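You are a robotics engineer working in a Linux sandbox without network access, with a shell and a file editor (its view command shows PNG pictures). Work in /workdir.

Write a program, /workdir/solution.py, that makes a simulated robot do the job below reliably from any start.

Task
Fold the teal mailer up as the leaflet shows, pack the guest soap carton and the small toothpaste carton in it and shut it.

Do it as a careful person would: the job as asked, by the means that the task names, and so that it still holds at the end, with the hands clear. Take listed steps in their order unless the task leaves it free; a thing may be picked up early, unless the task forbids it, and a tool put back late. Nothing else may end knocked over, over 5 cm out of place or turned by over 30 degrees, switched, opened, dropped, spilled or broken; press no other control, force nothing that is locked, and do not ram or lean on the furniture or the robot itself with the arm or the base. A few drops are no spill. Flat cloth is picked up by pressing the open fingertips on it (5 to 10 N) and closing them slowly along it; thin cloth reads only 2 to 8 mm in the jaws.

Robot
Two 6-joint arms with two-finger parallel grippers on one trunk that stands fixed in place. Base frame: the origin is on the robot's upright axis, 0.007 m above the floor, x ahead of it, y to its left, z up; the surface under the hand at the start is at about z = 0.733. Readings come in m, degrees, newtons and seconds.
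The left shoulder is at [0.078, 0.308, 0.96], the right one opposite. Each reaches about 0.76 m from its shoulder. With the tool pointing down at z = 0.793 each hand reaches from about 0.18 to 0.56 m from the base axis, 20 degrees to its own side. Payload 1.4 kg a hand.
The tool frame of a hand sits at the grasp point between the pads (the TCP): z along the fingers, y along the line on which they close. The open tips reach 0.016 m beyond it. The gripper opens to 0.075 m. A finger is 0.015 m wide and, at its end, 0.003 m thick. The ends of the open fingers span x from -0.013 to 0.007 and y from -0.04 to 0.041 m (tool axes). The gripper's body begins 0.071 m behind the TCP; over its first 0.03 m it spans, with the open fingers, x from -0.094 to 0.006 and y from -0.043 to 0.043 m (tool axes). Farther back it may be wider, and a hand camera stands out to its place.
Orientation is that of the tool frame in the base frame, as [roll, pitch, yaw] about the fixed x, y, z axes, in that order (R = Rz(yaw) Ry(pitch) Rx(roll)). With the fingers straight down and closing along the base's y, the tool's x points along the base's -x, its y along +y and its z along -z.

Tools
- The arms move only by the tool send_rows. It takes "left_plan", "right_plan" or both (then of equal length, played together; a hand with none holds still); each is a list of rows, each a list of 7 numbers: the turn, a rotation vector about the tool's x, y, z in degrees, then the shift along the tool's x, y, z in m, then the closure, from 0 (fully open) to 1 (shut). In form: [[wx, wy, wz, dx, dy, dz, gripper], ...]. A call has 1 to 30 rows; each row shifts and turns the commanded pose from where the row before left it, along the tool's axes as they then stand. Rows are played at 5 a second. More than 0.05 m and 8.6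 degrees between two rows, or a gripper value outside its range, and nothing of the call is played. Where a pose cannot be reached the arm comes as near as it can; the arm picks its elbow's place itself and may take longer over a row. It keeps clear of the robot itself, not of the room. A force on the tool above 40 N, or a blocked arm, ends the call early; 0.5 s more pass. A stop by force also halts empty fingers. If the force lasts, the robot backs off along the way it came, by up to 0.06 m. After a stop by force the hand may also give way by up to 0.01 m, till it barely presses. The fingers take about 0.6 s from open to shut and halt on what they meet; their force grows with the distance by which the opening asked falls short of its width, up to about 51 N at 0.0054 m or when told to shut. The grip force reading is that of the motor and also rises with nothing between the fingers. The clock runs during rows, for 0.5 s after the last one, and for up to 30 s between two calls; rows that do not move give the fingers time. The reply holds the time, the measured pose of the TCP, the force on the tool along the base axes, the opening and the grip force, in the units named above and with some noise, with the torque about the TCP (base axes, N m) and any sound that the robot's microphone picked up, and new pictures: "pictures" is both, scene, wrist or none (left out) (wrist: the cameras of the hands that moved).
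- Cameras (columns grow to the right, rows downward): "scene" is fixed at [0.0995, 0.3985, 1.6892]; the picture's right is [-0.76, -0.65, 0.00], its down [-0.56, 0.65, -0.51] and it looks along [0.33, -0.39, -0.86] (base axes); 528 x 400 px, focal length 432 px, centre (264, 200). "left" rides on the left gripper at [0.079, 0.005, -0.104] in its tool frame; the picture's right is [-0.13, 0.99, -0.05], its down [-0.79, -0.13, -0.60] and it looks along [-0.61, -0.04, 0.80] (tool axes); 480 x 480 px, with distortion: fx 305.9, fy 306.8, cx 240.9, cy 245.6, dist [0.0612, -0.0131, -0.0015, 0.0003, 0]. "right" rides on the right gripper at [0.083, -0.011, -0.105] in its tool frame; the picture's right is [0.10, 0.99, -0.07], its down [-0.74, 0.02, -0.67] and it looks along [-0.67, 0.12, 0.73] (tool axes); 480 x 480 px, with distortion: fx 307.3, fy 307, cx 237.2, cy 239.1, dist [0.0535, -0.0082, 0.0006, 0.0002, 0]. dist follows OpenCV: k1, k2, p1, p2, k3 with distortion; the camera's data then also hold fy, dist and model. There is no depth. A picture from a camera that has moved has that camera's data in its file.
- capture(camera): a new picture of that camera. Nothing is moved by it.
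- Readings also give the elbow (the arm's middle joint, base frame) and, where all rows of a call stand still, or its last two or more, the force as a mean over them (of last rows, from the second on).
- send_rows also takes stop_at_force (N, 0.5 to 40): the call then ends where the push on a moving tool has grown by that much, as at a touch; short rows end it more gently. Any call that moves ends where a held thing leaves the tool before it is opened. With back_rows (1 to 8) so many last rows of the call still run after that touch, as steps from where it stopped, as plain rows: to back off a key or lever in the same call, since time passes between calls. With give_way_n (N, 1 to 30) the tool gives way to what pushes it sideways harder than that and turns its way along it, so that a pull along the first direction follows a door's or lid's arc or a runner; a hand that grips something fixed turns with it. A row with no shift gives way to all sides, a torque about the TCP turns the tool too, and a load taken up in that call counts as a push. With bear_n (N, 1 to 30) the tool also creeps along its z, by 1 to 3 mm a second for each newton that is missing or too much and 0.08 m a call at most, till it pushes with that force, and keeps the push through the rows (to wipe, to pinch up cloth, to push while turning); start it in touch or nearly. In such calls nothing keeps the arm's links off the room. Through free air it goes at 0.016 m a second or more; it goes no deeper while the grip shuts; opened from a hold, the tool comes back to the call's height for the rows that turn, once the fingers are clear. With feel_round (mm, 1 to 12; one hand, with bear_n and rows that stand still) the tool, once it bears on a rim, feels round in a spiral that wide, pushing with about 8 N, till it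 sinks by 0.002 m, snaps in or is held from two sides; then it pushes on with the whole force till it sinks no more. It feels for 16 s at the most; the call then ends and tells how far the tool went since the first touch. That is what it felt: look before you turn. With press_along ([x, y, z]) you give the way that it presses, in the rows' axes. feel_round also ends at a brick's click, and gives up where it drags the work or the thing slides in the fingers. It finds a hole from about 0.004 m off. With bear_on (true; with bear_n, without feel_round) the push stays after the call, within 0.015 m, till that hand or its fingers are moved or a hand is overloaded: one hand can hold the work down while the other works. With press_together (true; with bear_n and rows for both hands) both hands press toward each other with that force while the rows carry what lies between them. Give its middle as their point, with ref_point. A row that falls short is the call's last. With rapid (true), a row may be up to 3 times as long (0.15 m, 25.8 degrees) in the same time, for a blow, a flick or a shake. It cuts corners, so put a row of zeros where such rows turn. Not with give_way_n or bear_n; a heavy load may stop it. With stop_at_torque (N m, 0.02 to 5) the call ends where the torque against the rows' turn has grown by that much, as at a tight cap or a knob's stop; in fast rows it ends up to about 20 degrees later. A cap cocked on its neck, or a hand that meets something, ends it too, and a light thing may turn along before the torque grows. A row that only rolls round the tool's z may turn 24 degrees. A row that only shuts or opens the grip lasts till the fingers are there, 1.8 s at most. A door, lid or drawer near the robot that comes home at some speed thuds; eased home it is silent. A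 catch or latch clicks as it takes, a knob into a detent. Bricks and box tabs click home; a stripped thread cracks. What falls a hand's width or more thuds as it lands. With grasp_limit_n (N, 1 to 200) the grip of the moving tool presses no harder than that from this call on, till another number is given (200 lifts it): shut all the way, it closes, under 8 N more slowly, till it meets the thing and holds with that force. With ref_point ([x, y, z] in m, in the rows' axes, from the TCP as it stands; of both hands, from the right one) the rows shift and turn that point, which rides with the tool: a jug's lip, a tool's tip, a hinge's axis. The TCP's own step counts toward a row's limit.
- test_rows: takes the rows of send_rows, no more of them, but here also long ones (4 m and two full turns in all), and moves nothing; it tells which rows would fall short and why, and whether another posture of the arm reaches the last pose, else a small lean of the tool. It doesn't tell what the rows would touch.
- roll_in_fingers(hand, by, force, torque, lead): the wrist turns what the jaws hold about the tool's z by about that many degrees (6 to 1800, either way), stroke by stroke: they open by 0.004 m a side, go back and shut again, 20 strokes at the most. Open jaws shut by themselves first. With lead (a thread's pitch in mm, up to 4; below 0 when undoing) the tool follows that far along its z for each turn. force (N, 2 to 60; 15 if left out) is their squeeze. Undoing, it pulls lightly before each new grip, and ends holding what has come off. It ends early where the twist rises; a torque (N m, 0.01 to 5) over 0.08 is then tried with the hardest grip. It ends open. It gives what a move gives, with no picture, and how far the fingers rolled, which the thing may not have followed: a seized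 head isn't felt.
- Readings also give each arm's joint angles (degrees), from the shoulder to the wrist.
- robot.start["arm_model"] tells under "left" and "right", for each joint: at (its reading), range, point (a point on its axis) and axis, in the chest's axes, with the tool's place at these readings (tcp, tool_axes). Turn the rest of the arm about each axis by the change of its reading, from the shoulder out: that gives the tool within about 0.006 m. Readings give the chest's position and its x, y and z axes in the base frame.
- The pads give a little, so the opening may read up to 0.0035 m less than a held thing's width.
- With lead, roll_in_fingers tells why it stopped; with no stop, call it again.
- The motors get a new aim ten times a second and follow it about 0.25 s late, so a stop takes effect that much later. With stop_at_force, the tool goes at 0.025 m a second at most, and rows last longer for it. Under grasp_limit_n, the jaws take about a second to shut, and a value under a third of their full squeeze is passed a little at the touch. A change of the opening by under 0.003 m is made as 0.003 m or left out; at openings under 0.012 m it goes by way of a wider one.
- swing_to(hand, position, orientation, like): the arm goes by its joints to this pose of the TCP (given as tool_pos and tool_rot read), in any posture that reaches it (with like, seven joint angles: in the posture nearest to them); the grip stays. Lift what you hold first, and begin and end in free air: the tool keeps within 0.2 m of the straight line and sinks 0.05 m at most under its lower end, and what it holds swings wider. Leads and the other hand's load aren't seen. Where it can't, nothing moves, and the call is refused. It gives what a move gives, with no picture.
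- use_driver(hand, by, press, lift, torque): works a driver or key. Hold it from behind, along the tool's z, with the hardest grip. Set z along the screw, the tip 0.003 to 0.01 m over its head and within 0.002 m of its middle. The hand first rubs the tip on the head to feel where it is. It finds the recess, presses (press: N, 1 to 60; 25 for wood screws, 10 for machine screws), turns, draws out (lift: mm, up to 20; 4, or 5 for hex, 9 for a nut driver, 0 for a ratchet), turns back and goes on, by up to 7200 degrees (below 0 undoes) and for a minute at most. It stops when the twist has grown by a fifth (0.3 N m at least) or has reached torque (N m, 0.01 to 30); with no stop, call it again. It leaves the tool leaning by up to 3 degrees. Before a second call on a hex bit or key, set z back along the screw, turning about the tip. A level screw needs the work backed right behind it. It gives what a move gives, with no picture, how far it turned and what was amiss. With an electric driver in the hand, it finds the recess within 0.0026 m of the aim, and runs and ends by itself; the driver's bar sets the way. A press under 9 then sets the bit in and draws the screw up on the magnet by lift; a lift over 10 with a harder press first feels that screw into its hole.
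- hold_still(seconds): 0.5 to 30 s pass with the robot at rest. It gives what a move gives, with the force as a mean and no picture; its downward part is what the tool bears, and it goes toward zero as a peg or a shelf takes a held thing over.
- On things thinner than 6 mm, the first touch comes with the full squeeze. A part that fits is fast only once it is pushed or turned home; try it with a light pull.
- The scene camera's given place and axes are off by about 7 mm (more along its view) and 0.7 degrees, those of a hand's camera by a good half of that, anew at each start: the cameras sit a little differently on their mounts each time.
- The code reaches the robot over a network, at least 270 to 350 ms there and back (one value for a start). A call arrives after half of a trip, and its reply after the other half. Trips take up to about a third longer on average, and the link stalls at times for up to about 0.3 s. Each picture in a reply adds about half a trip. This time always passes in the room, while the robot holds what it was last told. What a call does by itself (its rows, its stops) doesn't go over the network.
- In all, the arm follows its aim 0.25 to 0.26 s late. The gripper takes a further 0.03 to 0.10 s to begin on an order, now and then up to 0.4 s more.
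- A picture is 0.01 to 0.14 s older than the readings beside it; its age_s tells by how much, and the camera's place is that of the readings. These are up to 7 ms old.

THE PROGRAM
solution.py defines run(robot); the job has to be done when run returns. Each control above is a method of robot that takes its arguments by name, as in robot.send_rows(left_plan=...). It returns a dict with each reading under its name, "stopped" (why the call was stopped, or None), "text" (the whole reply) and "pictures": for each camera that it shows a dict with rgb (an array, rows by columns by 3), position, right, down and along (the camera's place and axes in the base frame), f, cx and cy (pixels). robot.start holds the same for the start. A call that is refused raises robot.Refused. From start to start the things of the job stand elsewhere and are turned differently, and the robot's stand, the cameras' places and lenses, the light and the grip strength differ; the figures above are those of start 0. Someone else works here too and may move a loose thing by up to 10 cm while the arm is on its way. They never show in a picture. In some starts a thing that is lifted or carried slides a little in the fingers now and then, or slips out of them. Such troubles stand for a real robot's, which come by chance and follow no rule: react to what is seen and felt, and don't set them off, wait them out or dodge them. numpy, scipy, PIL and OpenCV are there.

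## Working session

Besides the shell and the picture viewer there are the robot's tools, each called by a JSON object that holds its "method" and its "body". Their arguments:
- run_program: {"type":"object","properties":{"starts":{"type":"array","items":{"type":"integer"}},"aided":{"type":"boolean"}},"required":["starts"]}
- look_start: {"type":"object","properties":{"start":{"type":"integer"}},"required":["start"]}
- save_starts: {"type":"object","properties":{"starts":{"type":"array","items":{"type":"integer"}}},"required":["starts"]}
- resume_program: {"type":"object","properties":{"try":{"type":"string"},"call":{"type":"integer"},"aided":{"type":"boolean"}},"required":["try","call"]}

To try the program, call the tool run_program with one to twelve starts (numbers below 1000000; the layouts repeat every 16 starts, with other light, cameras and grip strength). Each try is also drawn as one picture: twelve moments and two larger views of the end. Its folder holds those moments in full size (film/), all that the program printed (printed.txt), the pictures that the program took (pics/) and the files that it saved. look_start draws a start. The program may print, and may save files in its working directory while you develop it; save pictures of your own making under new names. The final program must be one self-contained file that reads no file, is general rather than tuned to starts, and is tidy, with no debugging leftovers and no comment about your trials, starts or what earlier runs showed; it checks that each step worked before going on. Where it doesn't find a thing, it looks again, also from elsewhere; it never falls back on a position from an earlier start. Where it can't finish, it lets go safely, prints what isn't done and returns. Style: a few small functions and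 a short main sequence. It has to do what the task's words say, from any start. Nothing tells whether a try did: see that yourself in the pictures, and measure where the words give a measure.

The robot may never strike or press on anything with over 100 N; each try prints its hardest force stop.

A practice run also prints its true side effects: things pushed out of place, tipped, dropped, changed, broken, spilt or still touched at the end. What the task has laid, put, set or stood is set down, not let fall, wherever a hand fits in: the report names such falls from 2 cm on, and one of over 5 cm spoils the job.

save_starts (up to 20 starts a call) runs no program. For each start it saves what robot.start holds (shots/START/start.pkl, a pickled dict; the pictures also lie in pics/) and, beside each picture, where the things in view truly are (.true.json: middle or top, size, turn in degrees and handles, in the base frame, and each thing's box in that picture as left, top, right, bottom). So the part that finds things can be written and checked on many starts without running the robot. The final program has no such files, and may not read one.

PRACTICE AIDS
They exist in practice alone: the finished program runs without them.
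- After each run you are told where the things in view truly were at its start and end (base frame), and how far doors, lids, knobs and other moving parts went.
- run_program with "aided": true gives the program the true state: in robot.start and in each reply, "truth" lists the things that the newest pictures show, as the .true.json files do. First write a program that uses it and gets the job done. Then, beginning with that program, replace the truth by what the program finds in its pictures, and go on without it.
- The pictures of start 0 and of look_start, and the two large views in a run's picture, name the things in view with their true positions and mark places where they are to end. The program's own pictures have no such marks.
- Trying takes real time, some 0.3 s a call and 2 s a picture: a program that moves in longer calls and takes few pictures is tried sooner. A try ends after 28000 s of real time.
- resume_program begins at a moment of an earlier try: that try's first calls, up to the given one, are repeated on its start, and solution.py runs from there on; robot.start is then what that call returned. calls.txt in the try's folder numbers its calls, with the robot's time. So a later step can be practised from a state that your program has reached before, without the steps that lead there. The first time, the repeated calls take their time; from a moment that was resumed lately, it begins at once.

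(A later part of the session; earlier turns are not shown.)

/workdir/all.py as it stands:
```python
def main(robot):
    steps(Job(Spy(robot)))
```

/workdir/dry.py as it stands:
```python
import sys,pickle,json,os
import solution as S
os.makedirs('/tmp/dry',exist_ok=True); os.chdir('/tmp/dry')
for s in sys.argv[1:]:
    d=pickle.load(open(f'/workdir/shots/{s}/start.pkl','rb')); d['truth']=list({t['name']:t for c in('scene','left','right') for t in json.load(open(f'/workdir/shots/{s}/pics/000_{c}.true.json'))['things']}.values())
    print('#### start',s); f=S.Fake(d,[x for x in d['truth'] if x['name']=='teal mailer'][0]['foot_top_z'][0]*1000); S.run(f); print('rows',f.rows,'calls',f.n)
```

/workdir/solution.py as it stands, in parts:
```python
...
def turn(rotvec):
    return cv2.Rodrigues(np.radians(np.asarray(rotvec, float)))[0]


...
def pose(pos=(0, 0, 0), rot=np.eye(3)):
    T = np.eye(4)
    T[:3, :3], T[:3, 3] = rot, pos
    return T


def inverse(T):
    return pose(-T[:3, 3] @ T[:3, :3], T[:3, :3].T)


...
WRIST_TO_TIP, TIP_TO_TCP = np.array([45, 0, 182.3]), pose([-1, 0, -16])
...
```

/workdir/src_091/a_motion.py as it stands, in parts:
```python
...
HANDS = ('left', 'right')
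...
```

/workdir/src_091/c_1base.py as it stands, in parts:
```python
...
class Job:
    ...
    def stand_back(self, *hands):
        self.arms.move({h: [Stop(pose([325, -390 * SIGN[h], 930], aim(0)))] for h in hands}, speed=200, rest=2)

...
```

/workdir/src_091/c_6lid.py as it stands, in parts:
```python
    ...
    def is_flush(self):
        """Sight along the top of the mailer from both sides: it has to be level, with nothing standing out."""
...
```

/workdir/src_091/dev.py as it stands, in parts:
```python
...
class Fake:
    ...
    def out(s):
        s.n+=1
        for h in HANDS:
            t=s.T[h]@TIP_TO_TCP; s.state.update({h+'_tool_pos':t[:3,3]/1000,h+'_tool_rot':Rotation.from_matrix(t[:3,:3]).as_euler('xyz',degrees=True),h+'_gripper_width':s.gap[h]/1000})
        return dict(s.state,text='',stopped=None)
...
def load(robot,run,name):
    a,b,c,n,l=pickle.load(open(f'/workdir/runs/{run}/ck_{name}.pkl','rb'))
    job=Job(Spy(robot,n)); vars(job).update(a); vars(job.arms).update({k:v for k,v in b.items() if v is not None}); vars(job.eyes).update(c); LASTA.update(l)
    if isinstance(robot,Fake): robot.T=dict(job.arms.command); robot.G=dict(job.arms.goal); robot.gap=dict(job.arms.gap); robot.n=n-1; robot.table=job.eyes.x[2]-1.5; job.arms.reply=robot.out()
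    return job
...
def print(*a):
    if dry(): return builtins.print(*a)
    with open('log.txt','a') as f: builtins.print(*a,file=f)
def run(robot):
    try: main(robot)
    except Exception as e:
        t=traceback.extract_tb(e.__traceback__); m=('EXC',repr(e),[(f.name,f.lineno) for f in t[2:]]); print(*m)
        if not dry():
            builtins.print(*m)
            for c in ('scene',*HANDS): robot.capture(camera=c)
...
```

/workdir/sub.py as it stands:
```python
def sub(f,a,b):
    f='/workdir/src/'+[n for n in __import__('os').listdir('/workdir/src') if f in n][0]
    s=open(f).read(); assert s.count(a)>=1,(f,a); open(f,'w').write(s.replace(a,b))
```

```bash
cd /workdir
python3 - <<'EOF'
from sub import sub
sub('6lid', """                if self.is_flush():
                    return
""", """                if self.is_flush():
                    self.stand_back(*HANDS)
                    return
""")
EOF
./mk.sh all.py; timeout 500 python3 dry.py 12 2>&1 | tail -30; sed -n 1,140p src/dev.py
```

```text
  !! call 110 hold_front r fing/front  -4 @10
== ck 5 call 139
  !! call 143 hold_side l fing/back ear-  -1 @8; arms motor-motor -1 @8
  !! call 154 fold r fing/inner+  -1 @3
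  !! call 160 fold_side r body/inner+  -10 @4
  !! call 161 fold_side arms motor-motor -2 @4
  !! call 162 fold_side r cyl/inner+  -1 @2
  !! call 164 seat_tabs r fing/front ear+  -3 @4; r fing/outer+  -6 @4; r fing/top+  -6 @4; r fing/inner+  -7 @4
  !! call 165 seat_tabs r fing/back ear+  -1 @0; r cyl/inner+  -9 @0
  !! call 169 hold_side r fing/outer+  -3 @12; r fing/top+  -3 @7; r fing/inner+  -3 @12
  !! call 180 fold l fing/inner-  -1 @3
  !! call 186 fold_side l body/inner-  -10 @4
  !! call 187 fold_side arms motor-motor -2 @4
  !! call 188 fold_side l cyl/inner-  -1 @2
  !! call 190 seat_tabs l fing/outer-  -6 @4; l fing/top-  -6 @4; l fing/inner-  -7 @4; l fing/front ear-  -3 @4
  !! call 191 seat_tabs l fing/back ear-  -1 @0; l cyl/inner-  -9 @0
== ck 6 call 196
  !! call 208 set_down l motor/flap  -10 @13
  !! call 213 settle l fing/front  -5 @14
== ck 7 call 223
  !! call 239 settle r fing/front  -6 @17; r motor/flap  -2 @17
== ck 8 call 249
  !! call 255 break_flap r fing/flap  -1 @0
  !! call 259 fold_flap r body/flap  -10 @15
  !! call 271 fold_wing r fing/wing+  -2 @12; r fing/lid  -2 @12; r body/wing+  -5 @12
  !! call 283 fold_wing l fing/wing-  -2 @0; l fing/lid  -2 @0; l body/wing-  -5 @12
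== ck 9 call 291
  !! call 297 tuck r fing/flap  -4 @5
== ck 10 call 314
rows 2648 calls 314

# ======== development harness
import pickle, os, glob, time, traceback
np.set_printoptions(precision=1, suppress=True, linewidth=200)
SHORT={'front wall':'front','back wall':'back','lid':'lid','tuck flap':'flap'}
for s_,S_ in(('right','R'),('left','L')):
    for a_,b_ in(('outer wall','outer'),('wall top','top'),('inner wall','inner'),('front ear','fear'),('back ear','bear'),('lid wing','wing')): SHORT[f'{s_} {a_}']=b_+S_
class Spy:
    def __init__(s,robot,n=0):
        s.r=robot; s.start=robot.start; s.Refused=robot.Refused; s.n=n; s.last=robot.start
    def __getattr__(s,name):
        if name.startswith('__'): raise AttributeError(name)
        def f(**kw):
            s.n+=1
            r=getattr(s.r,name)(**kw)
            if name!='test_rows':
                s.last=r
                if not dry() and JOB[0]: trace(s,name,kw)
                ex=[l for l in r['text'].split('\n') if l and not l.startswith(('clock','left_','left j','right_','right j','chest','pictures','taken'))]
                if ex or r.get('stopped'): print(f'   [{s.n}] TEXT',ex,*[f'{k}={r[k]}' for k in r if r.get('stopped') and k.startswith(HANDS) and 'left the tool' not in r['stopped'] and k.split('_')[0] in r['stopped'] and 'torque' not in k])
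            return r
        return f
TR={}
def trace(spy,name,kw):
    job=JOB[0]; arms=job.arms; F=job.frame; keep=arms.reply; o=[]
    fs=[f.name for f in traceback.extract_stack() if hasattr(Job,f.name) and f.name!='__init__']
    if name=='send_rows':
        arms.reply=spy.last
        for h in HANDS:
            if h+'_plan' in kw: o+=[h[0]+'%.0f,%.0f,%.0f'%tuple((inverse(F)@arms.where(h))[:3,3]),'F%.0f,%.0f,%.0f'%tuple(felt(arms,h)@F[:3,:3]),'w%.0f'%arms.width(h)]+['f%.1f'%np.linalg.norm(arms.force[h])]*(fs[-1:]==['fold'])
        arms.reply=keep
    v=true_angles(spy); B=true_box(spy); T=things(spy)
    if B is not None: v.update(X=B[0,3],Y=B[1,3],Z=B[2,3],yaw=rotvec(B[:3,:3])[2])
    if 'teal mailer' in T: v['tilt']=T['teal mailer']['tilt']
    for n,k in('guest soap carton','s'),('small toothpaste carton','p'):
        if n in T: v.update({k+a:1000*c for a,c in zip('xyz',T[n]['centre'])}); v[k+'tilt']=T[n]['tilt']; v[k+'yaw']=T[n]['yaw']
    ch={k:x for k,x in v.items() if abs(x-TR.get(k,0))>(.7 if k[:3] in('top','out') else 1.4)}; TR.update(ch)
    if o or ch:
        with open('trace.txt','a') as f: builtins.print(spy.n,fs[-1] if fs else '',*o,*[f'{k}={x:.0f}' for k,x in sorted(ch.items())],file=f)
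def things(spy): return {t['name']:t for t in spy.last.get('truth',[])}
def true_angles(spy): return {SHORT[n[12:]]:t['now'] for n,t in things(spy).items() if 'now' in t}
def true_box(spy):
    T=things(spy); m=T.get('teal mailer')
    A=[];W=[]
    if m: A.append((0,0));W.append(m['centre'])
    for n,p in(('front wall',(0,-56.6)),('back wall',(0,56.6)),('right outer wall',(93,0)),('left outer wall',(-93,0))):
        t=T.get('teal mailer '+n)
        if t:
            A.append(p);W.append(t['pivot'])
    if len(A)<2: return m and pose(np.array(m['centre'])*1000,turn([0,0,m['yaw']]))
    A=np.array(A)@[1,1j]; z=np.mean(W,0)[2]*1000; W=np.array(W)@[1000,1000j,0]
    r=np.vdot(A-A.mean(),W-W.mean())+(1e4*np.exp(1j*np.radians(m['yaw'])) if m else 0); r/=abs(r); c=W.mean()-r*A.mean()
    return pose([c.real,c.imag,z],turn([0,0,np.degrees(np.angle(r))]))
def show(arms,B,tag,pics=('scene',),hands=HANDS):
    spy=arms.robot
    for c in pics:
        r=spy.capture(camera=c); im=r['pictures'][c]['rgb']
        cv2.imwrite(f'{spy.n:04d}_{tag}_{c}.jpg',(im if c=='scene' else im[::-1,::-1])[...,::-1])
    m=things(spy).get('teal mailer',{})
    print(f'[{spy.n}]',tag,*[f"{h[0]} {apply(inverse(B),arms.where(h)[:3,3])} e{(arms.where(h)-arms.goal[h])[:3,3]@B[:3,:3]} F{np.array(arms.reply[h+'_force'])@B[:3,:3]} w{arms.width(h):.1f}" for h in hands],m.get('centre'),m.get('yaw'),m.get('tilt'),' '.join(f'{k}={v:.0f}' for k,v in sorted(true_angles(spy).items()) if abs(v)>.5))
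def felt(arms,h):
    q=joints(h,arms.reading(h))[0]; d=joints(h,arms.command[h])[0]-q-arms.lead[h]*JOINT_FRICTION
    w=1/(JOINT_FRICTION*JOINT_STIFFNESS)
    return np.linalg.lstsq(levers(h,q)*w[:,None],np.radians(d)*JOINT_STIFFNESS*w,rcond=None)[0]
def balls(h,T,gap=75):
    q=joints(h,T)[0]; d=np.array([cos(q[0]),sin(q[0]),0]); k=[shoulder(h)+20*d]
    for L,a in zip((UPPER_ARM,FOREARM,WRIST_LINK),(q[1],q[1]+q[2]-ELBOW_BEND,q[1]+q[2]+q[3])): k.append(k[-1]+L*(sin(a)*d+[0,0,cos(a)]))
    W=pose(k[3],turn([0,0,q[0]])@turn([0,q[1:4].sum(),0])); g=gap/2
    H=np.array([(80,0,-123,17),(40,0,-125,6),(10,0,-127,6),(-45,0,-135,32),(-45,0,-180,34)]+[(x,s*y,z,r) for s in(1,-1) for x,y,z,r in[(-5,g+3,-15,8),(-14,g+5,-38,13),(-10,g+3,-60,15),(-55,g+3,-65,15),(-15,20,-92,23),(-72,20,-88,23)]])
    out=[(*apply(W,p[:3]),p[3]) for p in[(-65,0,0,44),(0,0,-74,42)]]+[(*(k[1]+(k[2]-k[1])*t+[0,0,40*(1-t)]),50) for t in np.linspace(0,.8,6)]
    return np.r_[np.c_[apply(T,H[:,:3]),H[:,3]],out]
BALL='cam stalk stalk body wrist'.split()+2*'tip fing fing2 fback base baseb'.split()+['motor','j4']+['fore']*6
def clearance(T,gap,table):
    b={h:balls(h,T[h],gap[h]) for h in HANDS}; L,R=b['left'],b['right']; o={}
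    d=np.linalg.norm(L[:,None,:3]-R[:,:3],axis=-1)-L[:,3,None]-R[:,3]; i,j=divmod(d.argmin(),len(R)); o['arms']=(d.min()-15,BALL[i]+'-'+BALL[j])
    for h in HANDS:
        c=b[h]; d=np.linalg.norm(np.maximum(0,[c[:,0]-168,abs(c[:,1])-380,800-c[:,2],c[:,2]-915]),axis=0)-c[:,3]; o[h[0]+'body']=(d.min()-5,BALL[d.argmin()])
        d=c[:,2]-c[:,3]-table; d[[5,11]]=99; o[h[0]+'table']=(d.min()-5,BALL[d.argmin()])
        q,room=joints(h,T[h]); o[h[0]+'reach']=(room-2,str(q.round()))
    return o
DENSE=np.r_[RIM-RIM_OUT*.7,[p for p in np.mgrid[-224:225:8,-116:286:8,:1].reshape(3,-1).T]]; DENSE=DENSE[panel_at(DENSE)>=0]; DENSE_P=panel_at(DENSE)
def touches(T,gap,x):
    o={}; W=place(panel_poses(Tracker.box_of(x),x[6:22])[DENSE_P],DENSE)
    for h in HANDS:
        X,Y,S=(apply(inverse(T[h]),W)*[1,1,-1]).T; Y=abs(Y); k=[0,23,51,71,87]; g=gap[h]/2
        D={'fing':np.max([X-5,np.interp(S,k,[-6,-25,-51,-72,-90])-X,g-Y,Y-g-np.interp(S,k,[2.7,6.5,16,25,25]),25-S,S-87],0),
           'body':np.max([X-5,-95-X,Y-43,87-S,S-117],0),'cyl':np.max([np.hypot(X+45,Y)-32,117-S,S-200],0)}
        for n,b in zip(BALL,balls(h,T[h])):
            if n in('cam','stalk','motor','j4','fore'): D[n]=np.minimum(D.get(n,99),np.linalg.norm(W-b[:3],axis=1)-b[3])
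        for n,d in D.items():
            for i in set(DENSE_P[d<float(os.environ.get('M',-.5))]): o[f'{h[0]} {n}/{NAMES[i]}']=(d[DENSE_P==i].min(),'')
    return o
class Fake:
    Refused=KeyError
    def __init__(s,start,table):
        s.start=dict(start); s.state=dict(start); s.table=table; s.n=0; s.rows=0; s.gap={h:75 for h in HANDS}
        s.T={h:Arms(s).reading(h) for h in HANDS}; s.G=dict(s.T)
    def out(s):
        s.n+=1
        for h in HANDS:
            t=s.T[h]@TIP_TO_TCP; s.state.update({h+'_tool_pos':t[:3,3]/1000,h+'_tool_rot':Rotation.from_matrix(t[:3,:3]).as_euler('xyz',degrees=True),h+'_gripper_width':s.gap[h]/1000})
        return dict(s.state,text='',stopped=None)
    def swing_to(s,hand,position,orientation):
        s.T[hand]=pose(np.array(position)*1000,Rotation.from_euler('xyz',orientation,degrees=True).as_matrix())@inverse(TIP_TO_TCP); return s.out()
    def send_rows(s,**k):
        w={}
        for i in range(len(k.get('left_plan') or k['right_plan'])):
            s.rows+=1
            for h in HANDS:
                if h+'_plan' in k:
                    r=np.array(k[h+'_plan'][i]); s.T[h]=s.T[h]@TIP_TO_TCP@pose(r[3:6]*1000,turn(r[:3]))@inverse(TIP_TO_TCP); s.gap[h]=75*(1-r[6])
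                    if np.linalg.norm(r[:3])>8.6 or np.linalg.norm(r[3:6])>.05: print('ROW TOO LONG',r)
                    s.G[h]=GOALS[h].pop(0) if GOALS[h] else s.G[h]
            x=EYES[0].x; last=i==len(k.get('left_plan') or k['right_plan'])-1; same=np.allclose(x,getattr(s,'x',x)) or i>12
            for n,v in [x for x in clearance(s.T,s.gap,s.table).items() if 'table' not in x[0]]+list(clearance(s.G,s.gap,s.table).items())+(list(touches(s.G,s.gap,x).items()) if last or same else []):
                if v[0]<w.get(n,(0,))[0]: w[n]=(round(v[0]),v[1],i)
        GOALS['left'].clear(); GOALS['right'].clear()
        s.x=x.copy()
        old=getattr(s,'old',{}); new={n:v for n,v in w.items() if n not in old or s.n-old[n][1]>3 or v[0]<old[n][0]-5}
        s.old={**old,**{n:(v[0] if n in new else old[n][0],s.n) for n,v in w.items()}}
        if new: print(f'  !! call {s.n+1} {sys._getframe(5).f_code.co_name}','; '.join(f'{n} {v[1]} {v[0]} @{v[2]}' for n,v in new.items()))
        return s.out()
    def capture(s,**k): return s.out()
    hold_still=capture
def is_dry(arms): return isinstance(arms.robot.r,Fake)
GOALS={h:[] for h in HANDS}; _row=Arms.step
def _logged(self,hand,stop): GOALS[hand].append(stop.pose); return _row(self,hand,stop)
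Arms.step=_logged
EYES=[None]; _init=Tracker.__init__
def _noted(self,arms): _init(self,arms); EYES[0]=self
Tracker.__init__=_noted
def overlay(tr,view,x=None,k=1):
    x=tr.x if x is None else x
    i,flat,px,n=tr.edges(view,x); d=teal_edges(view,px,n,2) if len(i) else []
    im=cv2.resize(np.uint8(view.rgb),None,fx=k,fy=k,interpolation=cv2.INTER_CUBIC)
    for p,e in zip(px,d): cv2.circle(im,tuple(np.int32(np.round((p+.5)*k-.5))),1,(255,255,0) if np.isfinite(e) else (255,0,0),-1)
    return (im if view.name=='scene' else im[::-1,::-1])[...,::-1]
CFG={'pics':True}
_look=Tracker.look
def _dev_look(self,*cams,**k):
```

```bash
cd /workdir && cat src/[a-c]_*.py > /tmp/clean.py; wc -l /tmp/clean.py; python3 -m pyflakes /tmp/clean.py 2>&1 | head; grep -n '.\{121,\}' src/[a-c]_*.py | awk -F: '{print $1":"$2" "length($0)}' | wc -l; python3 - <<'EOF'
import ast,re,collections
src=open('/tmp/clean.py').read()
t=ast.parse(src)
names=set()
for n in ast.walk(t):
    if isinstance(n,(ast.FunctionDef,ast.ClassDef)): names.add(n.name)
    if isinstance(n,ast.Name) and isinstance(n.ctx,ast.Store) and n.id.isupper(): names.add(n.id)
    if isinstance(n,ast.Attribute) and isinstance(n.ctx,ast.Store): names.add(n.attr)
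for n in sorted(names):
    c=len(re.findall(r'\b'+n+r'\b',src))
    if c<2: print('unused',n)
# unused locals / args
for f in ast.walk(t):
    if isinstance(f,ast.FunctionDef):
        st={n.id for n in ast.walk(f) if isinstance(n,ast.Name) and isinstance(n.ctx,ast.Store)}|{a.arg for a in f.args.args}
        ld={n.id for n in ast.walk(f) if isinstance(n,ast.Name) and isinstance(n.ctx,ast.Load)}
        u=st-ld-{'_','self'}
        if u: print(f.name,u)
EOF
grep -n '.\{121,\}' src/[a-c]_*.py
```

```text
1423 /tmp/clean.py
python3.13: No module named pyflakes
40
unused BOX
unused run
step {'room'}
search {'row'}
src/a_motion.py:204:            n = int(max(max(np.linalg.norm(rotvec(T[:3, :3])) / 8, np.linalg.norm(T[:3, 3]) / 48) for T in steps.values())) + 1
src/a_motion.py:207:                plans[hand + '_plan'] += [np.r_[spin, T[:3, 3] @ turn(spin * k) / n / 1000, closure].round(7).tolist() for k in range(n)]
src/a_motion.py:232:                        np.linalg.norm(rotvec(a.pose[:3, :3].T @ b.pose[:3, :3])) / 4 + np.linalg.norm(b.force - a.force) / 3, 1)
src/a_motion.py:235:                moments.append({h: Stop(self.within_reach(h, blend(a.pose, b.pose, t)), a.force + t * (b.force - a.force),
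src/a_motion.py:236:                                        a.gap if b.gap is None else a.gap + t * (b.gap - a.gap)) for h, (a, b) in legs.items()})
src/b_vision.py:252:        return np.vstack([arm_balls(h, self.hand_of(view, h, self.x), view.gaps[h])[3 * (h == view.name):] for h in HANDS])
src/b_vision.py:273:        keep &= np.minimum(first_hit(poses, eye, points, RIM_PANEL), first_hit(poses, eye, points - beside, RIM_PANEL)) > .995
src/b_vision.py:302:            away = np.concatenate([teal_edges(v, f[2], f[3], r) for v, f, r in zip(views, found, parts) if len(r)] + [[]])
src/b_vision.py:325:        """Which of several sets of panel poses best matches the mailer's outline in new pictures; in doubt, the last."""
src/b_vision.py:397:        low, high = (cv2.remap(light, pixels, None, cv2.INTER_LINEAR, borderMode=cv2.BORDER_REPLICATE) for pixels in (low, high))
src/b_vision.py:423:            lettering = mean_over(ink, (along < 30) & (across < 8)) - mean_over(stain, (abs(along - carton.length / 2 - 8) < 12) & (across < 14))
src/b_vision.py:440:        votes = np.bincount(patches[table.bare & (top | (abs(GRID - middle)[..., :2] < [60, 330]).all(-1))], minlength=1)
src/c_1base.py:18:LOOKOUTS = [(430, 170, 90, -15, -20), (280, 170, 45, 15, 0), (280, 320, 45, 15, 0), (380, 400, 45, 30, 0), (280, 400, 45, 0, 20)]
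src/c_1base.py:25:ROUND_WING = [(118, 17, 26), (113, 25, 42), (106, 30, 54), (98, 33, 62), (88, 34, 66), (77, 35, 66), (65, 33, 62), (55, 22, 40)]
src/c_1base.py:58:        return [self.at(point + 25 * UP, rot, gap=0), self.at(point - 2 * UP, rot, speed=40), self.at(point, rot, -force * UP)]
src/c_1base.py:73:        self.arms.move({h: [Stop(middle @ pose([190 * SIGN[h], -60, 120], aim(90 + 55 * SIGN[h], 35)), gap=60)] for h in hands},
src/c_2cartons.py:17:        """The most upright grip across a carton that keeps the elbow bent, and a pose near it that has the carton in view."""
src/c_2cartons.py:99:        """A hand's poses over a spot of the mailer's floor and down on it; the further back, the more it tilts from the lid."""
src/c_3walls.py:9:            point, ahead = (middle + u * (target - middle) + turn([0, 0, (u - .6) * angle]) @ spots[hand] for u in (t, t + .01))
src/c_3walls.py:33:                self.drag({h: [0, -105 * SIGN[h], 0] for h in HANDS}, middle + way + 5 * unit(way), np.clip(1.2 * angle, -58, 58))
src/c_3walls.py:49:        arms.move({'right': [self.finger('right', hinge + arc(radius, angle)) for angle, radius in path]}, speed=50, rest=6)
src/c_3walls.py:65:                             *(pad(hinge + arc(172, a), 10 - a / 2, arc(-min(4 + a / 2, 8), a - min(a / 2, 4)), 6 if a < 5 else 35)
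src/c_3walls.py:86:        arms.move({'right': [self.finger('right', [22, 0, 16], 51, 6), self.finger('right', [26, 0, 5], 53, 10)]}, speed=40)
src/c_3walls.py:88:                            *(self.finger('left', hinge + [x, 0, z], lean) for x, z, lean in ((-93, 150, 25), (-253, 150, 30), (-253, 40, 45))),
src/c_3walls.py:89:                            *(self.finger('left', hinge + arc(r, 180 - a), 45) for a, r in ((12, 222), (35, 215), (60, 205), (87, 190), (87, 56)))]},
src/c_3walls.py:95:        arms.move({'right': [self.finger('right', spot) for spot in ([26, 0, 8], [40, 0, 45], [130, 0, 60])]}, speed=60, rest=5)
src/c_4ears.py:27:        """Push a back ear over its crease's first stiffness with the finger's edge, then turn the hand clear of the wing."""
src/c_4ears.py:35:        self.arms.move({hand: [self.at(behind, edge_on), self.at(aside, edge_on), self.at(aside, rot), self.at(behind, rot)]})
src/c_4ears.py:44:        folded = self.fold(hand, name, [(eyes.angle(name), start, first), (65, start, first), (100, end, last), (160, end, last)], 1)
src/c_5sides.py:20:        arms.move({hand: [self.at_side(hand, 0, back + t * (90 - back), force=10 * t) for t in (.25, .5, .75, 1)]}, speed=40)
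src/c_5sides.py:59:            arms.move({hand: [self.at_roll(hand, 88, 16, 0, 0), self.at_roll(hand, 78, 20, 0, 18)]}, rest=3, grasp_limit_n=200)
src/c_6lid.py:22:        self.arms.move({hand: [self.at([170 * SIGN[hand], -10, 190], fork(hand, 60), gap=50), stop(0, 130, 50)]}, speed=150)
src/c_6lid.py:41:        """Push the wing round with one finger, and squeeze it flat on the lid; it springs back to over a right angle."""
src/c_6lid.py:47:            arms.move({hand: [self.at_lid(hand, out, ahead, 0) for out, ahead in ((160, -25), (122, -20), (122, 5))]}, speed=50)
src/c_6lid.py:50:                goal = pose(5 * UP + (slack - arms.lag(holder)) * flat) @ self.at_lid(hand, out, ahead - nearer - gap / 2, gap).pose
src/c_6lid.py:66:        self.arms.move({h: [self.at_lid(h, *spot) for spot in ((51, 3, 14), (65, 4, 16), (70, 9, 40), (78, 12, 58), (120, 12, 60))]
src/c_6lid.py:72:        """Lower the lid with one finger, while the other leads the flap in behind the front wall. Tells whether it is down."""
src/c_6lid.py:85:        arms.move({'left': hold, 'right': [self.at([130, -10, 185], fork('right', 40), gap=72), stop(lid, flap, 45, 0 * UP, 25)]})
src/c_6lid.py:86:        for key in ((lid, flap, 45, [0, 0, -1]), (30, 84, 45, [0, 2, -2]), (37, 99, 45, [0, 2, -2]), (45, 114, 45, [0, 2, -2]), (55, 114, 45, [0, 1.5, -2]),
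src/c_6lid.py:105:        self.arms.move({h: [self.at([150 * s, -40, 115], fork(h, 40)), self.at([115 * s, -40, 97], fork(h, 68), gap=FULL_OPEN)]
```

```bash
cd /workdir && cat sub.py; sed -n 140,275p src/dev.py; cat > rowhash.py <<'EOF'
import sys,pickle,json,os,hashlib,io,contextlib
import solution as S
os.makedirs('/tmp/dry',exist_ok=True); os.chdir('/tmp/dry')
log=[]
def send(s,**k):
    log.append(repr(sorted(k.items())))
    for i in range(len(k.get('left_plan') or k['right_plan'])):
        for h in S.HANDS:
            if h+'_plan' in k:
                r=S.np.array(k[h+'_plan'][i]); s.T[h]=s.T[h]@S.TIP_TO_TCP@S.pose(r[3:6]*1000,S.turn(r[:3]))@S.inverse(S.TIP_TO_TCP); s.gap[h]=75*(1-r[6])
    return s.out()
S.Fake.send_rows=send
for s in sys.argv[1:]:
    d=pickle.load(open(f'/workdir/shots/{s}/start.pkl','rb')); d['truth']=list({t['name']:t for c in('scene','left','right') for t in json.load(open(f'/workdir/shots/{s}/pics/000_{c}.true.json'))['things']}.values())
    f=S.Fake(d,[x for x in d['truth'] if x['name']=='teal mailer'][0]['foot_top_z'][0]*1000)
    with contextlib.redirect_stdout(io.StringIO()): S.run(f)
    print(s,len(log),hashlib.md5('\n'.join(log).encode()).hexdigest()); log.clear()
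EOF
time python3 rowhash.py 12 3
```

```text
def sub(f,a,b):
    f='/workdir/src/'+[n for n in __import__('os').listdir('/workdir/src') if f in n][0]
    s=open(f).read(); assert s.count(a)>=1,(f,a); open(f,'w').write(s.replace(a,b))
def _dev_look(self,*cams,**k):
    spy=self.arms.robot
    if not isinstance(spy,Spy): return _look(self,*cams,**k)
    if is_dry(self.arms):
        for h in HANDS: self.mount.setdefault(h,inverse(Arms(spy).reading(h))@View(h,spy.start['pictures'][h]).camera)
        return True
    before=(self.x.copy(),self.cov.copy())
    ok=_look(self,*cams,**k); vs=self.views; B=true_box(spy); A=true_angles(spy)
    name=lambda n:n.replace('front ear','fear').replace('back ear','bear').replace('+','R').replace('-','L')
    ang=' '.join(f"{name(n)}={self.angle(n):.0f}/{A.get(name(n),np.nan):.0f}" for n in NAMES[1:] if abs(self.angle(n)-A.get(name(n),self.angle(n)))>3 or abs(self.angle(n)-LASTA.get(n,0))>2.5)
    LASTA.update({n:self.angle(n) for n in NAMES[1:] if name(n)+'=' in ang})
    print(f'[{spy.n}] look'+('' if ok else ' FAILED'),*[v.name[0]+'%d/%d'%self.support([v],self.x) for v in vs],self.x[[0,1,5]].round().astype(int),'' if B is None else f'err{(self.x[:3]-B[:3,3]).round().astype(int)}',ang)
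    for v in vs: cv2.imwrite(f'{spy.n:04d}_{v.name}.jpg',overlay(self,v))
    pickle.dump((before,[(v.name,v.lens,v.joints,v.gaps) for v in vs],self.mount,dict(self.arms.force),k,A,B),open(f'look{spy.n:04d}.pkl','wb'))
    return ok
LASTA={}
Tracker.look=_dev_look
_search=Tracker.search
def _dev_search(self,span,swivel,*c):
    if isinstance(self.arms.robot,Spy) and is_dry(self.arms):
        if swivel>100: B=true_box(self.arms.robot); self.x[:3]=B[:3,3]; self.x[5]=rotvec(B[:3,:3])[2]
        return
    _search(self,span,swivel,*c)
    if len(c)>1: print('SEARCH',self.x[[0,1,5]])
Tracker.search=_dev_search
def save(job,name):
    r=job.arms.robot; job.arms.robot=None; rep=job.arms.reply; job.arms.reply=None
    pickle.dump(({k:({tuple(c):T for c,T in v.items()} if k=='cartons' else v) for k,v in vars(job).items() if k not in('arms','eyes')},vars(job.arms),{k:v for k,v in vars(job.eyes).items() if k not in('arms','views')},r.n,LASTA),open(f'ck_{name}.pkl','wb'))
    job.arms.robot=r; job.arms.reply=rep; print(f'== ck {name} call {r.n}')
def load(robot,run,name):
    a,b,c,n,l=pickle.load(open(f'/workdir/runs/{run}/ck_{name}.pkl','rb'))
    job=Job(Spy(robot,n)); vars(job).update(a); vars(job.arms).update({k:v for k,v in b.items() if v is not None}); vars(job.eyes).update(c); LASTA.update(l)
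    if isinstance(robot,Fake): robot.T=dict(job.arms.command); robot.G=dict(job.arms.goal); robot.gap=dict(job.arms.gap); robot.n=n-1; robot.table=job.eyes.x[2]-1.5; job.arms.reply=robot.out()
    return job
def rep(job,tag,h,off=(0,0,0)):
    arms=job.arms; F=job.frame
    if is_dry(arms): return
    B=true_box(arms.robot)
    print(arms.robot.n,tag,apply(inverse(F)@arms.where(h),off),'F',felt(arms,h)@F[:3,:3],*[f'{k}={v:.0f}' for k,v in sorted(true_angles(arms.robot).items()) if abs(v-LASTT.get(k,0))>.9],'' if B is None else (inverse(F)@B)[:3,3].round().astype(int))
    LASTT.update({k:v for k,v in true_angles(arms.robot).items() if abs(v-LASTT.get(k,0))>.9})
LASTT={}
JOB=[None]; _jinit=Job.__init__; _move=Arms.move
def _jnoted(self,robot): _jinit(self,robot); JOB[0]=self
Job.__init__=_jnoted
import sys
def _dev_move(self,paths,**k):
    _move(self,paths,**k); f=sys._getframe(1).f_code.co_name
    if f in CFG.get('rep',()):
        h=list(paths)[-1]
        if f in CFG.get('shoot',()): [self.robot.capture(camera=c) for c in HANDS]
        rep(JOB[0],f'{f[:7]} {h[0]} w{self.width(h):.0f}',h)
Arms.move=_dev_move

CNAME={SOAP:'guest soap carton',TOOTHPASTE:'small toothpaste carton'}
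def dry(): return JOB[0] is not None and is_dry(JOB[0].arms)
_tm=TableMap.__init__; _fc=find_carton; _choose=Tracker.choose; _holds=Job.holds; _tabs=Job.seat_tabs
def _dev_tm(self,eyes,hand):
    if dry(): self.level=eyes.x[2]-1.5; self.bare=np.ones(GRID.shape[:2],bool); return
    _tm(self,eyes,hand)
    if JOB[0]:
        spy=eyes.arms.robot; self.truth=things(spy); self.n=spy.n
        pickle.dump((eyes.x,eyes.mount,hand,{k:v for k,v in eyes.arms.reply.items() if k!='pictures'},spy.last),open(f'map{spy.n:04d}.pkl','wb'))
TableMap.__init__=_dev_tm
def find_carton(maps,carton):
    if dry():
        if JOB[0].cartons.get(carton) is not None: return JOB[0].cartons[carton]
        t=things(JOB[0].arms.robot)[CNAME[carton]]; return pose([*np.array(t['centre'][:2])*1000,maps[0].level],turn([0,0,t['yaw']]))
    o=[]
    for m in maps:
        b=m.match(carton); t=m.truth.get(CNAME[carton]); e=None if t is None else np.array(b[2:])-np.array(t['centre'][:2])*1000
        o.append(f"{b[0]:.2f}"+(f"{e.round().astype(int)}{(b[1]-t['yaw']+90)%180-90:.0f}" if t and np.linalg.norm(e)<50 else 'x'))
    print(f'[{maps[-1].n}]',carton.name[:5],*o)
    return _fc(maps,carton)
def _dev_choose(self,o,*a):
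    if dry(): return len(o)-1
    vs=[]; sh=self.shoot; self.shoot=lambda n:(vs.append(sh(n)),vs[-1])[1]; r=_choose(self,o,*a); del self.shoot
    S=np.array([[(self.evidence(v)*v.outline(p)).sum() for p in o] for v in vs])
    print(f'[{self.arms.robot.n}]','choose' if r==len(o)-1 else 'CHOOSE',r,*[v.name[0]+str(np.int32(k-k[-1])[:-1]) for v,k in zip(vs,S)])
    return r
Tracker.choose=_dev_choose
_inside=Job.find_inside; _require=Job.require; _flush=Job.is_flush; _width=Arms.width
def _dev_inside(self,h,y):
    if dry():
        with suppress(AttributeError): _inside(self,h,y)
        CFG['k']=CFG.get('k',0)+1; return (24,1) if CFG['k']%2 else (0,26)
    r=_inside(self,h,y); B=true_box(self.arms.robot); T=things(self.arms.robot)
    print(f'[{self.arms.robot.n}] inside',r,*[apply(inverse(B),np.array(T[n]['centre'])*1000).round() for n in CNAME.values() if n in T and B is not None]); return r
Job.find_inside=_dev_inside
def _dev_flush(self):
    if dry():
        with suppress(Exception): _flush(self)
        return True
    m=np.ptp; np.ptp=lambda a:(print('tops',a,true_angles(self.arms.robot).get('lid')),m(a))[1]
    try: return _flush(self)
    finally: np.ptp=m
Job.is_flush=_dev_flush
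Arms.width=lambda self,h: 5 if dry() and sys._getframe(1).f_code.co_name=='fold_wing' else _width(self,h)
def _dev_require(self,lo,hi,*n):
    if dry(): return
    print('require',*['%s %.0f %d/%d'%(k,self.eyes.angle(k),*self.eyes.support(self.eyes.views,self.eyes.x,k)) for k in n]); _require(self,lo,hi,*n)
Job.require=_dev_require
Job.holds=lambda self,h,c: dry() or _holds(self,h,c) or bool(print(f'[{self.arms.robot.n}] NOT HELD',c.name,self.arms.width(h)))
def _dev_tabs(self,h):
    if dry(): self.arms.clicks=2
    return _tabs(self,h)
Job.seat_tabs=_dev_tabs
def steps(job,first=0,last=99):
    for i,(name,step) in list(enumerate(STEPS))[first:last+1]:
        step(job); save(job,str(i+1))

import builtins
def print(*a):
    if dry(): return builtins.print(*a)
    with open('log.txt','a') as f: builtins.print(*a,file=f)
def run(robot):
    try: main(robot)
    except Exception as e:
        t=traceback.extract_tb(e.__traceback__); m=('EXC',repr(e),[(f.name,f.lineno) for f in t[2:]]); print(*m)
        if not dry():
            builtins.print(*m)
            for c in ('scene',*HANDS): robot.capture(camera=c)
def auto(robot,run,name):
    here=Arms(robot); best=[]
    for d in glob.glob(f'/workdir/runs/{run}_*/ck_{name}.pkl'):
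        b=pickle.load(open(d,'rb'))[1]; best.append((sum(np.linalg.norm((b['command'][h]-here.reading(h))[:3,3]) for h in HANDS),d.split('/')[-2]))
    t=robot.start['clock']
    for e,d in sorted(best):
        n=pickle.load(open(f'/workdir/runs/{d}/ck_{name}.pkl','rb'))[3]
        if abs(robot.start['chest position'][2])>0 and clock_of(d,n,t): return load(robot,d,name)
def clock_of(d,n,t):
    for l in open(f'/workdir/runs/{d}/calls.txt'):
        w=re.findall(r'[\d.]+',l)
        if w and w[0]==str(n): return abs(float(w[1])-t)<1.5
def fine(job,tag,h='right'):
    a=job.arms; A=true_angles(a.robot); S=h[0].upper(); T=inverse(job.frame)@a.where(h)
    builtins.print(a.robot.n,tag,T[:3,3].round(1),'F',felt(a,h)@job.frame[:3,:3],f"w{a.width(h):.1f} g{a.reply[h+'_finger_force']:.0f}",*[f"{k}={A.get(k+S,np.nan):.1f}" for k in('outer','top','inner')],'clicks',a.clicks)
12 301 62d1cf8965ba1535c14a8ea0ce035d61
3 312 9b7e21b368c5eba3c09c4462fcb3fb03
real	0m5.738s
user	0m5.224s
sys	0m0.509s
```

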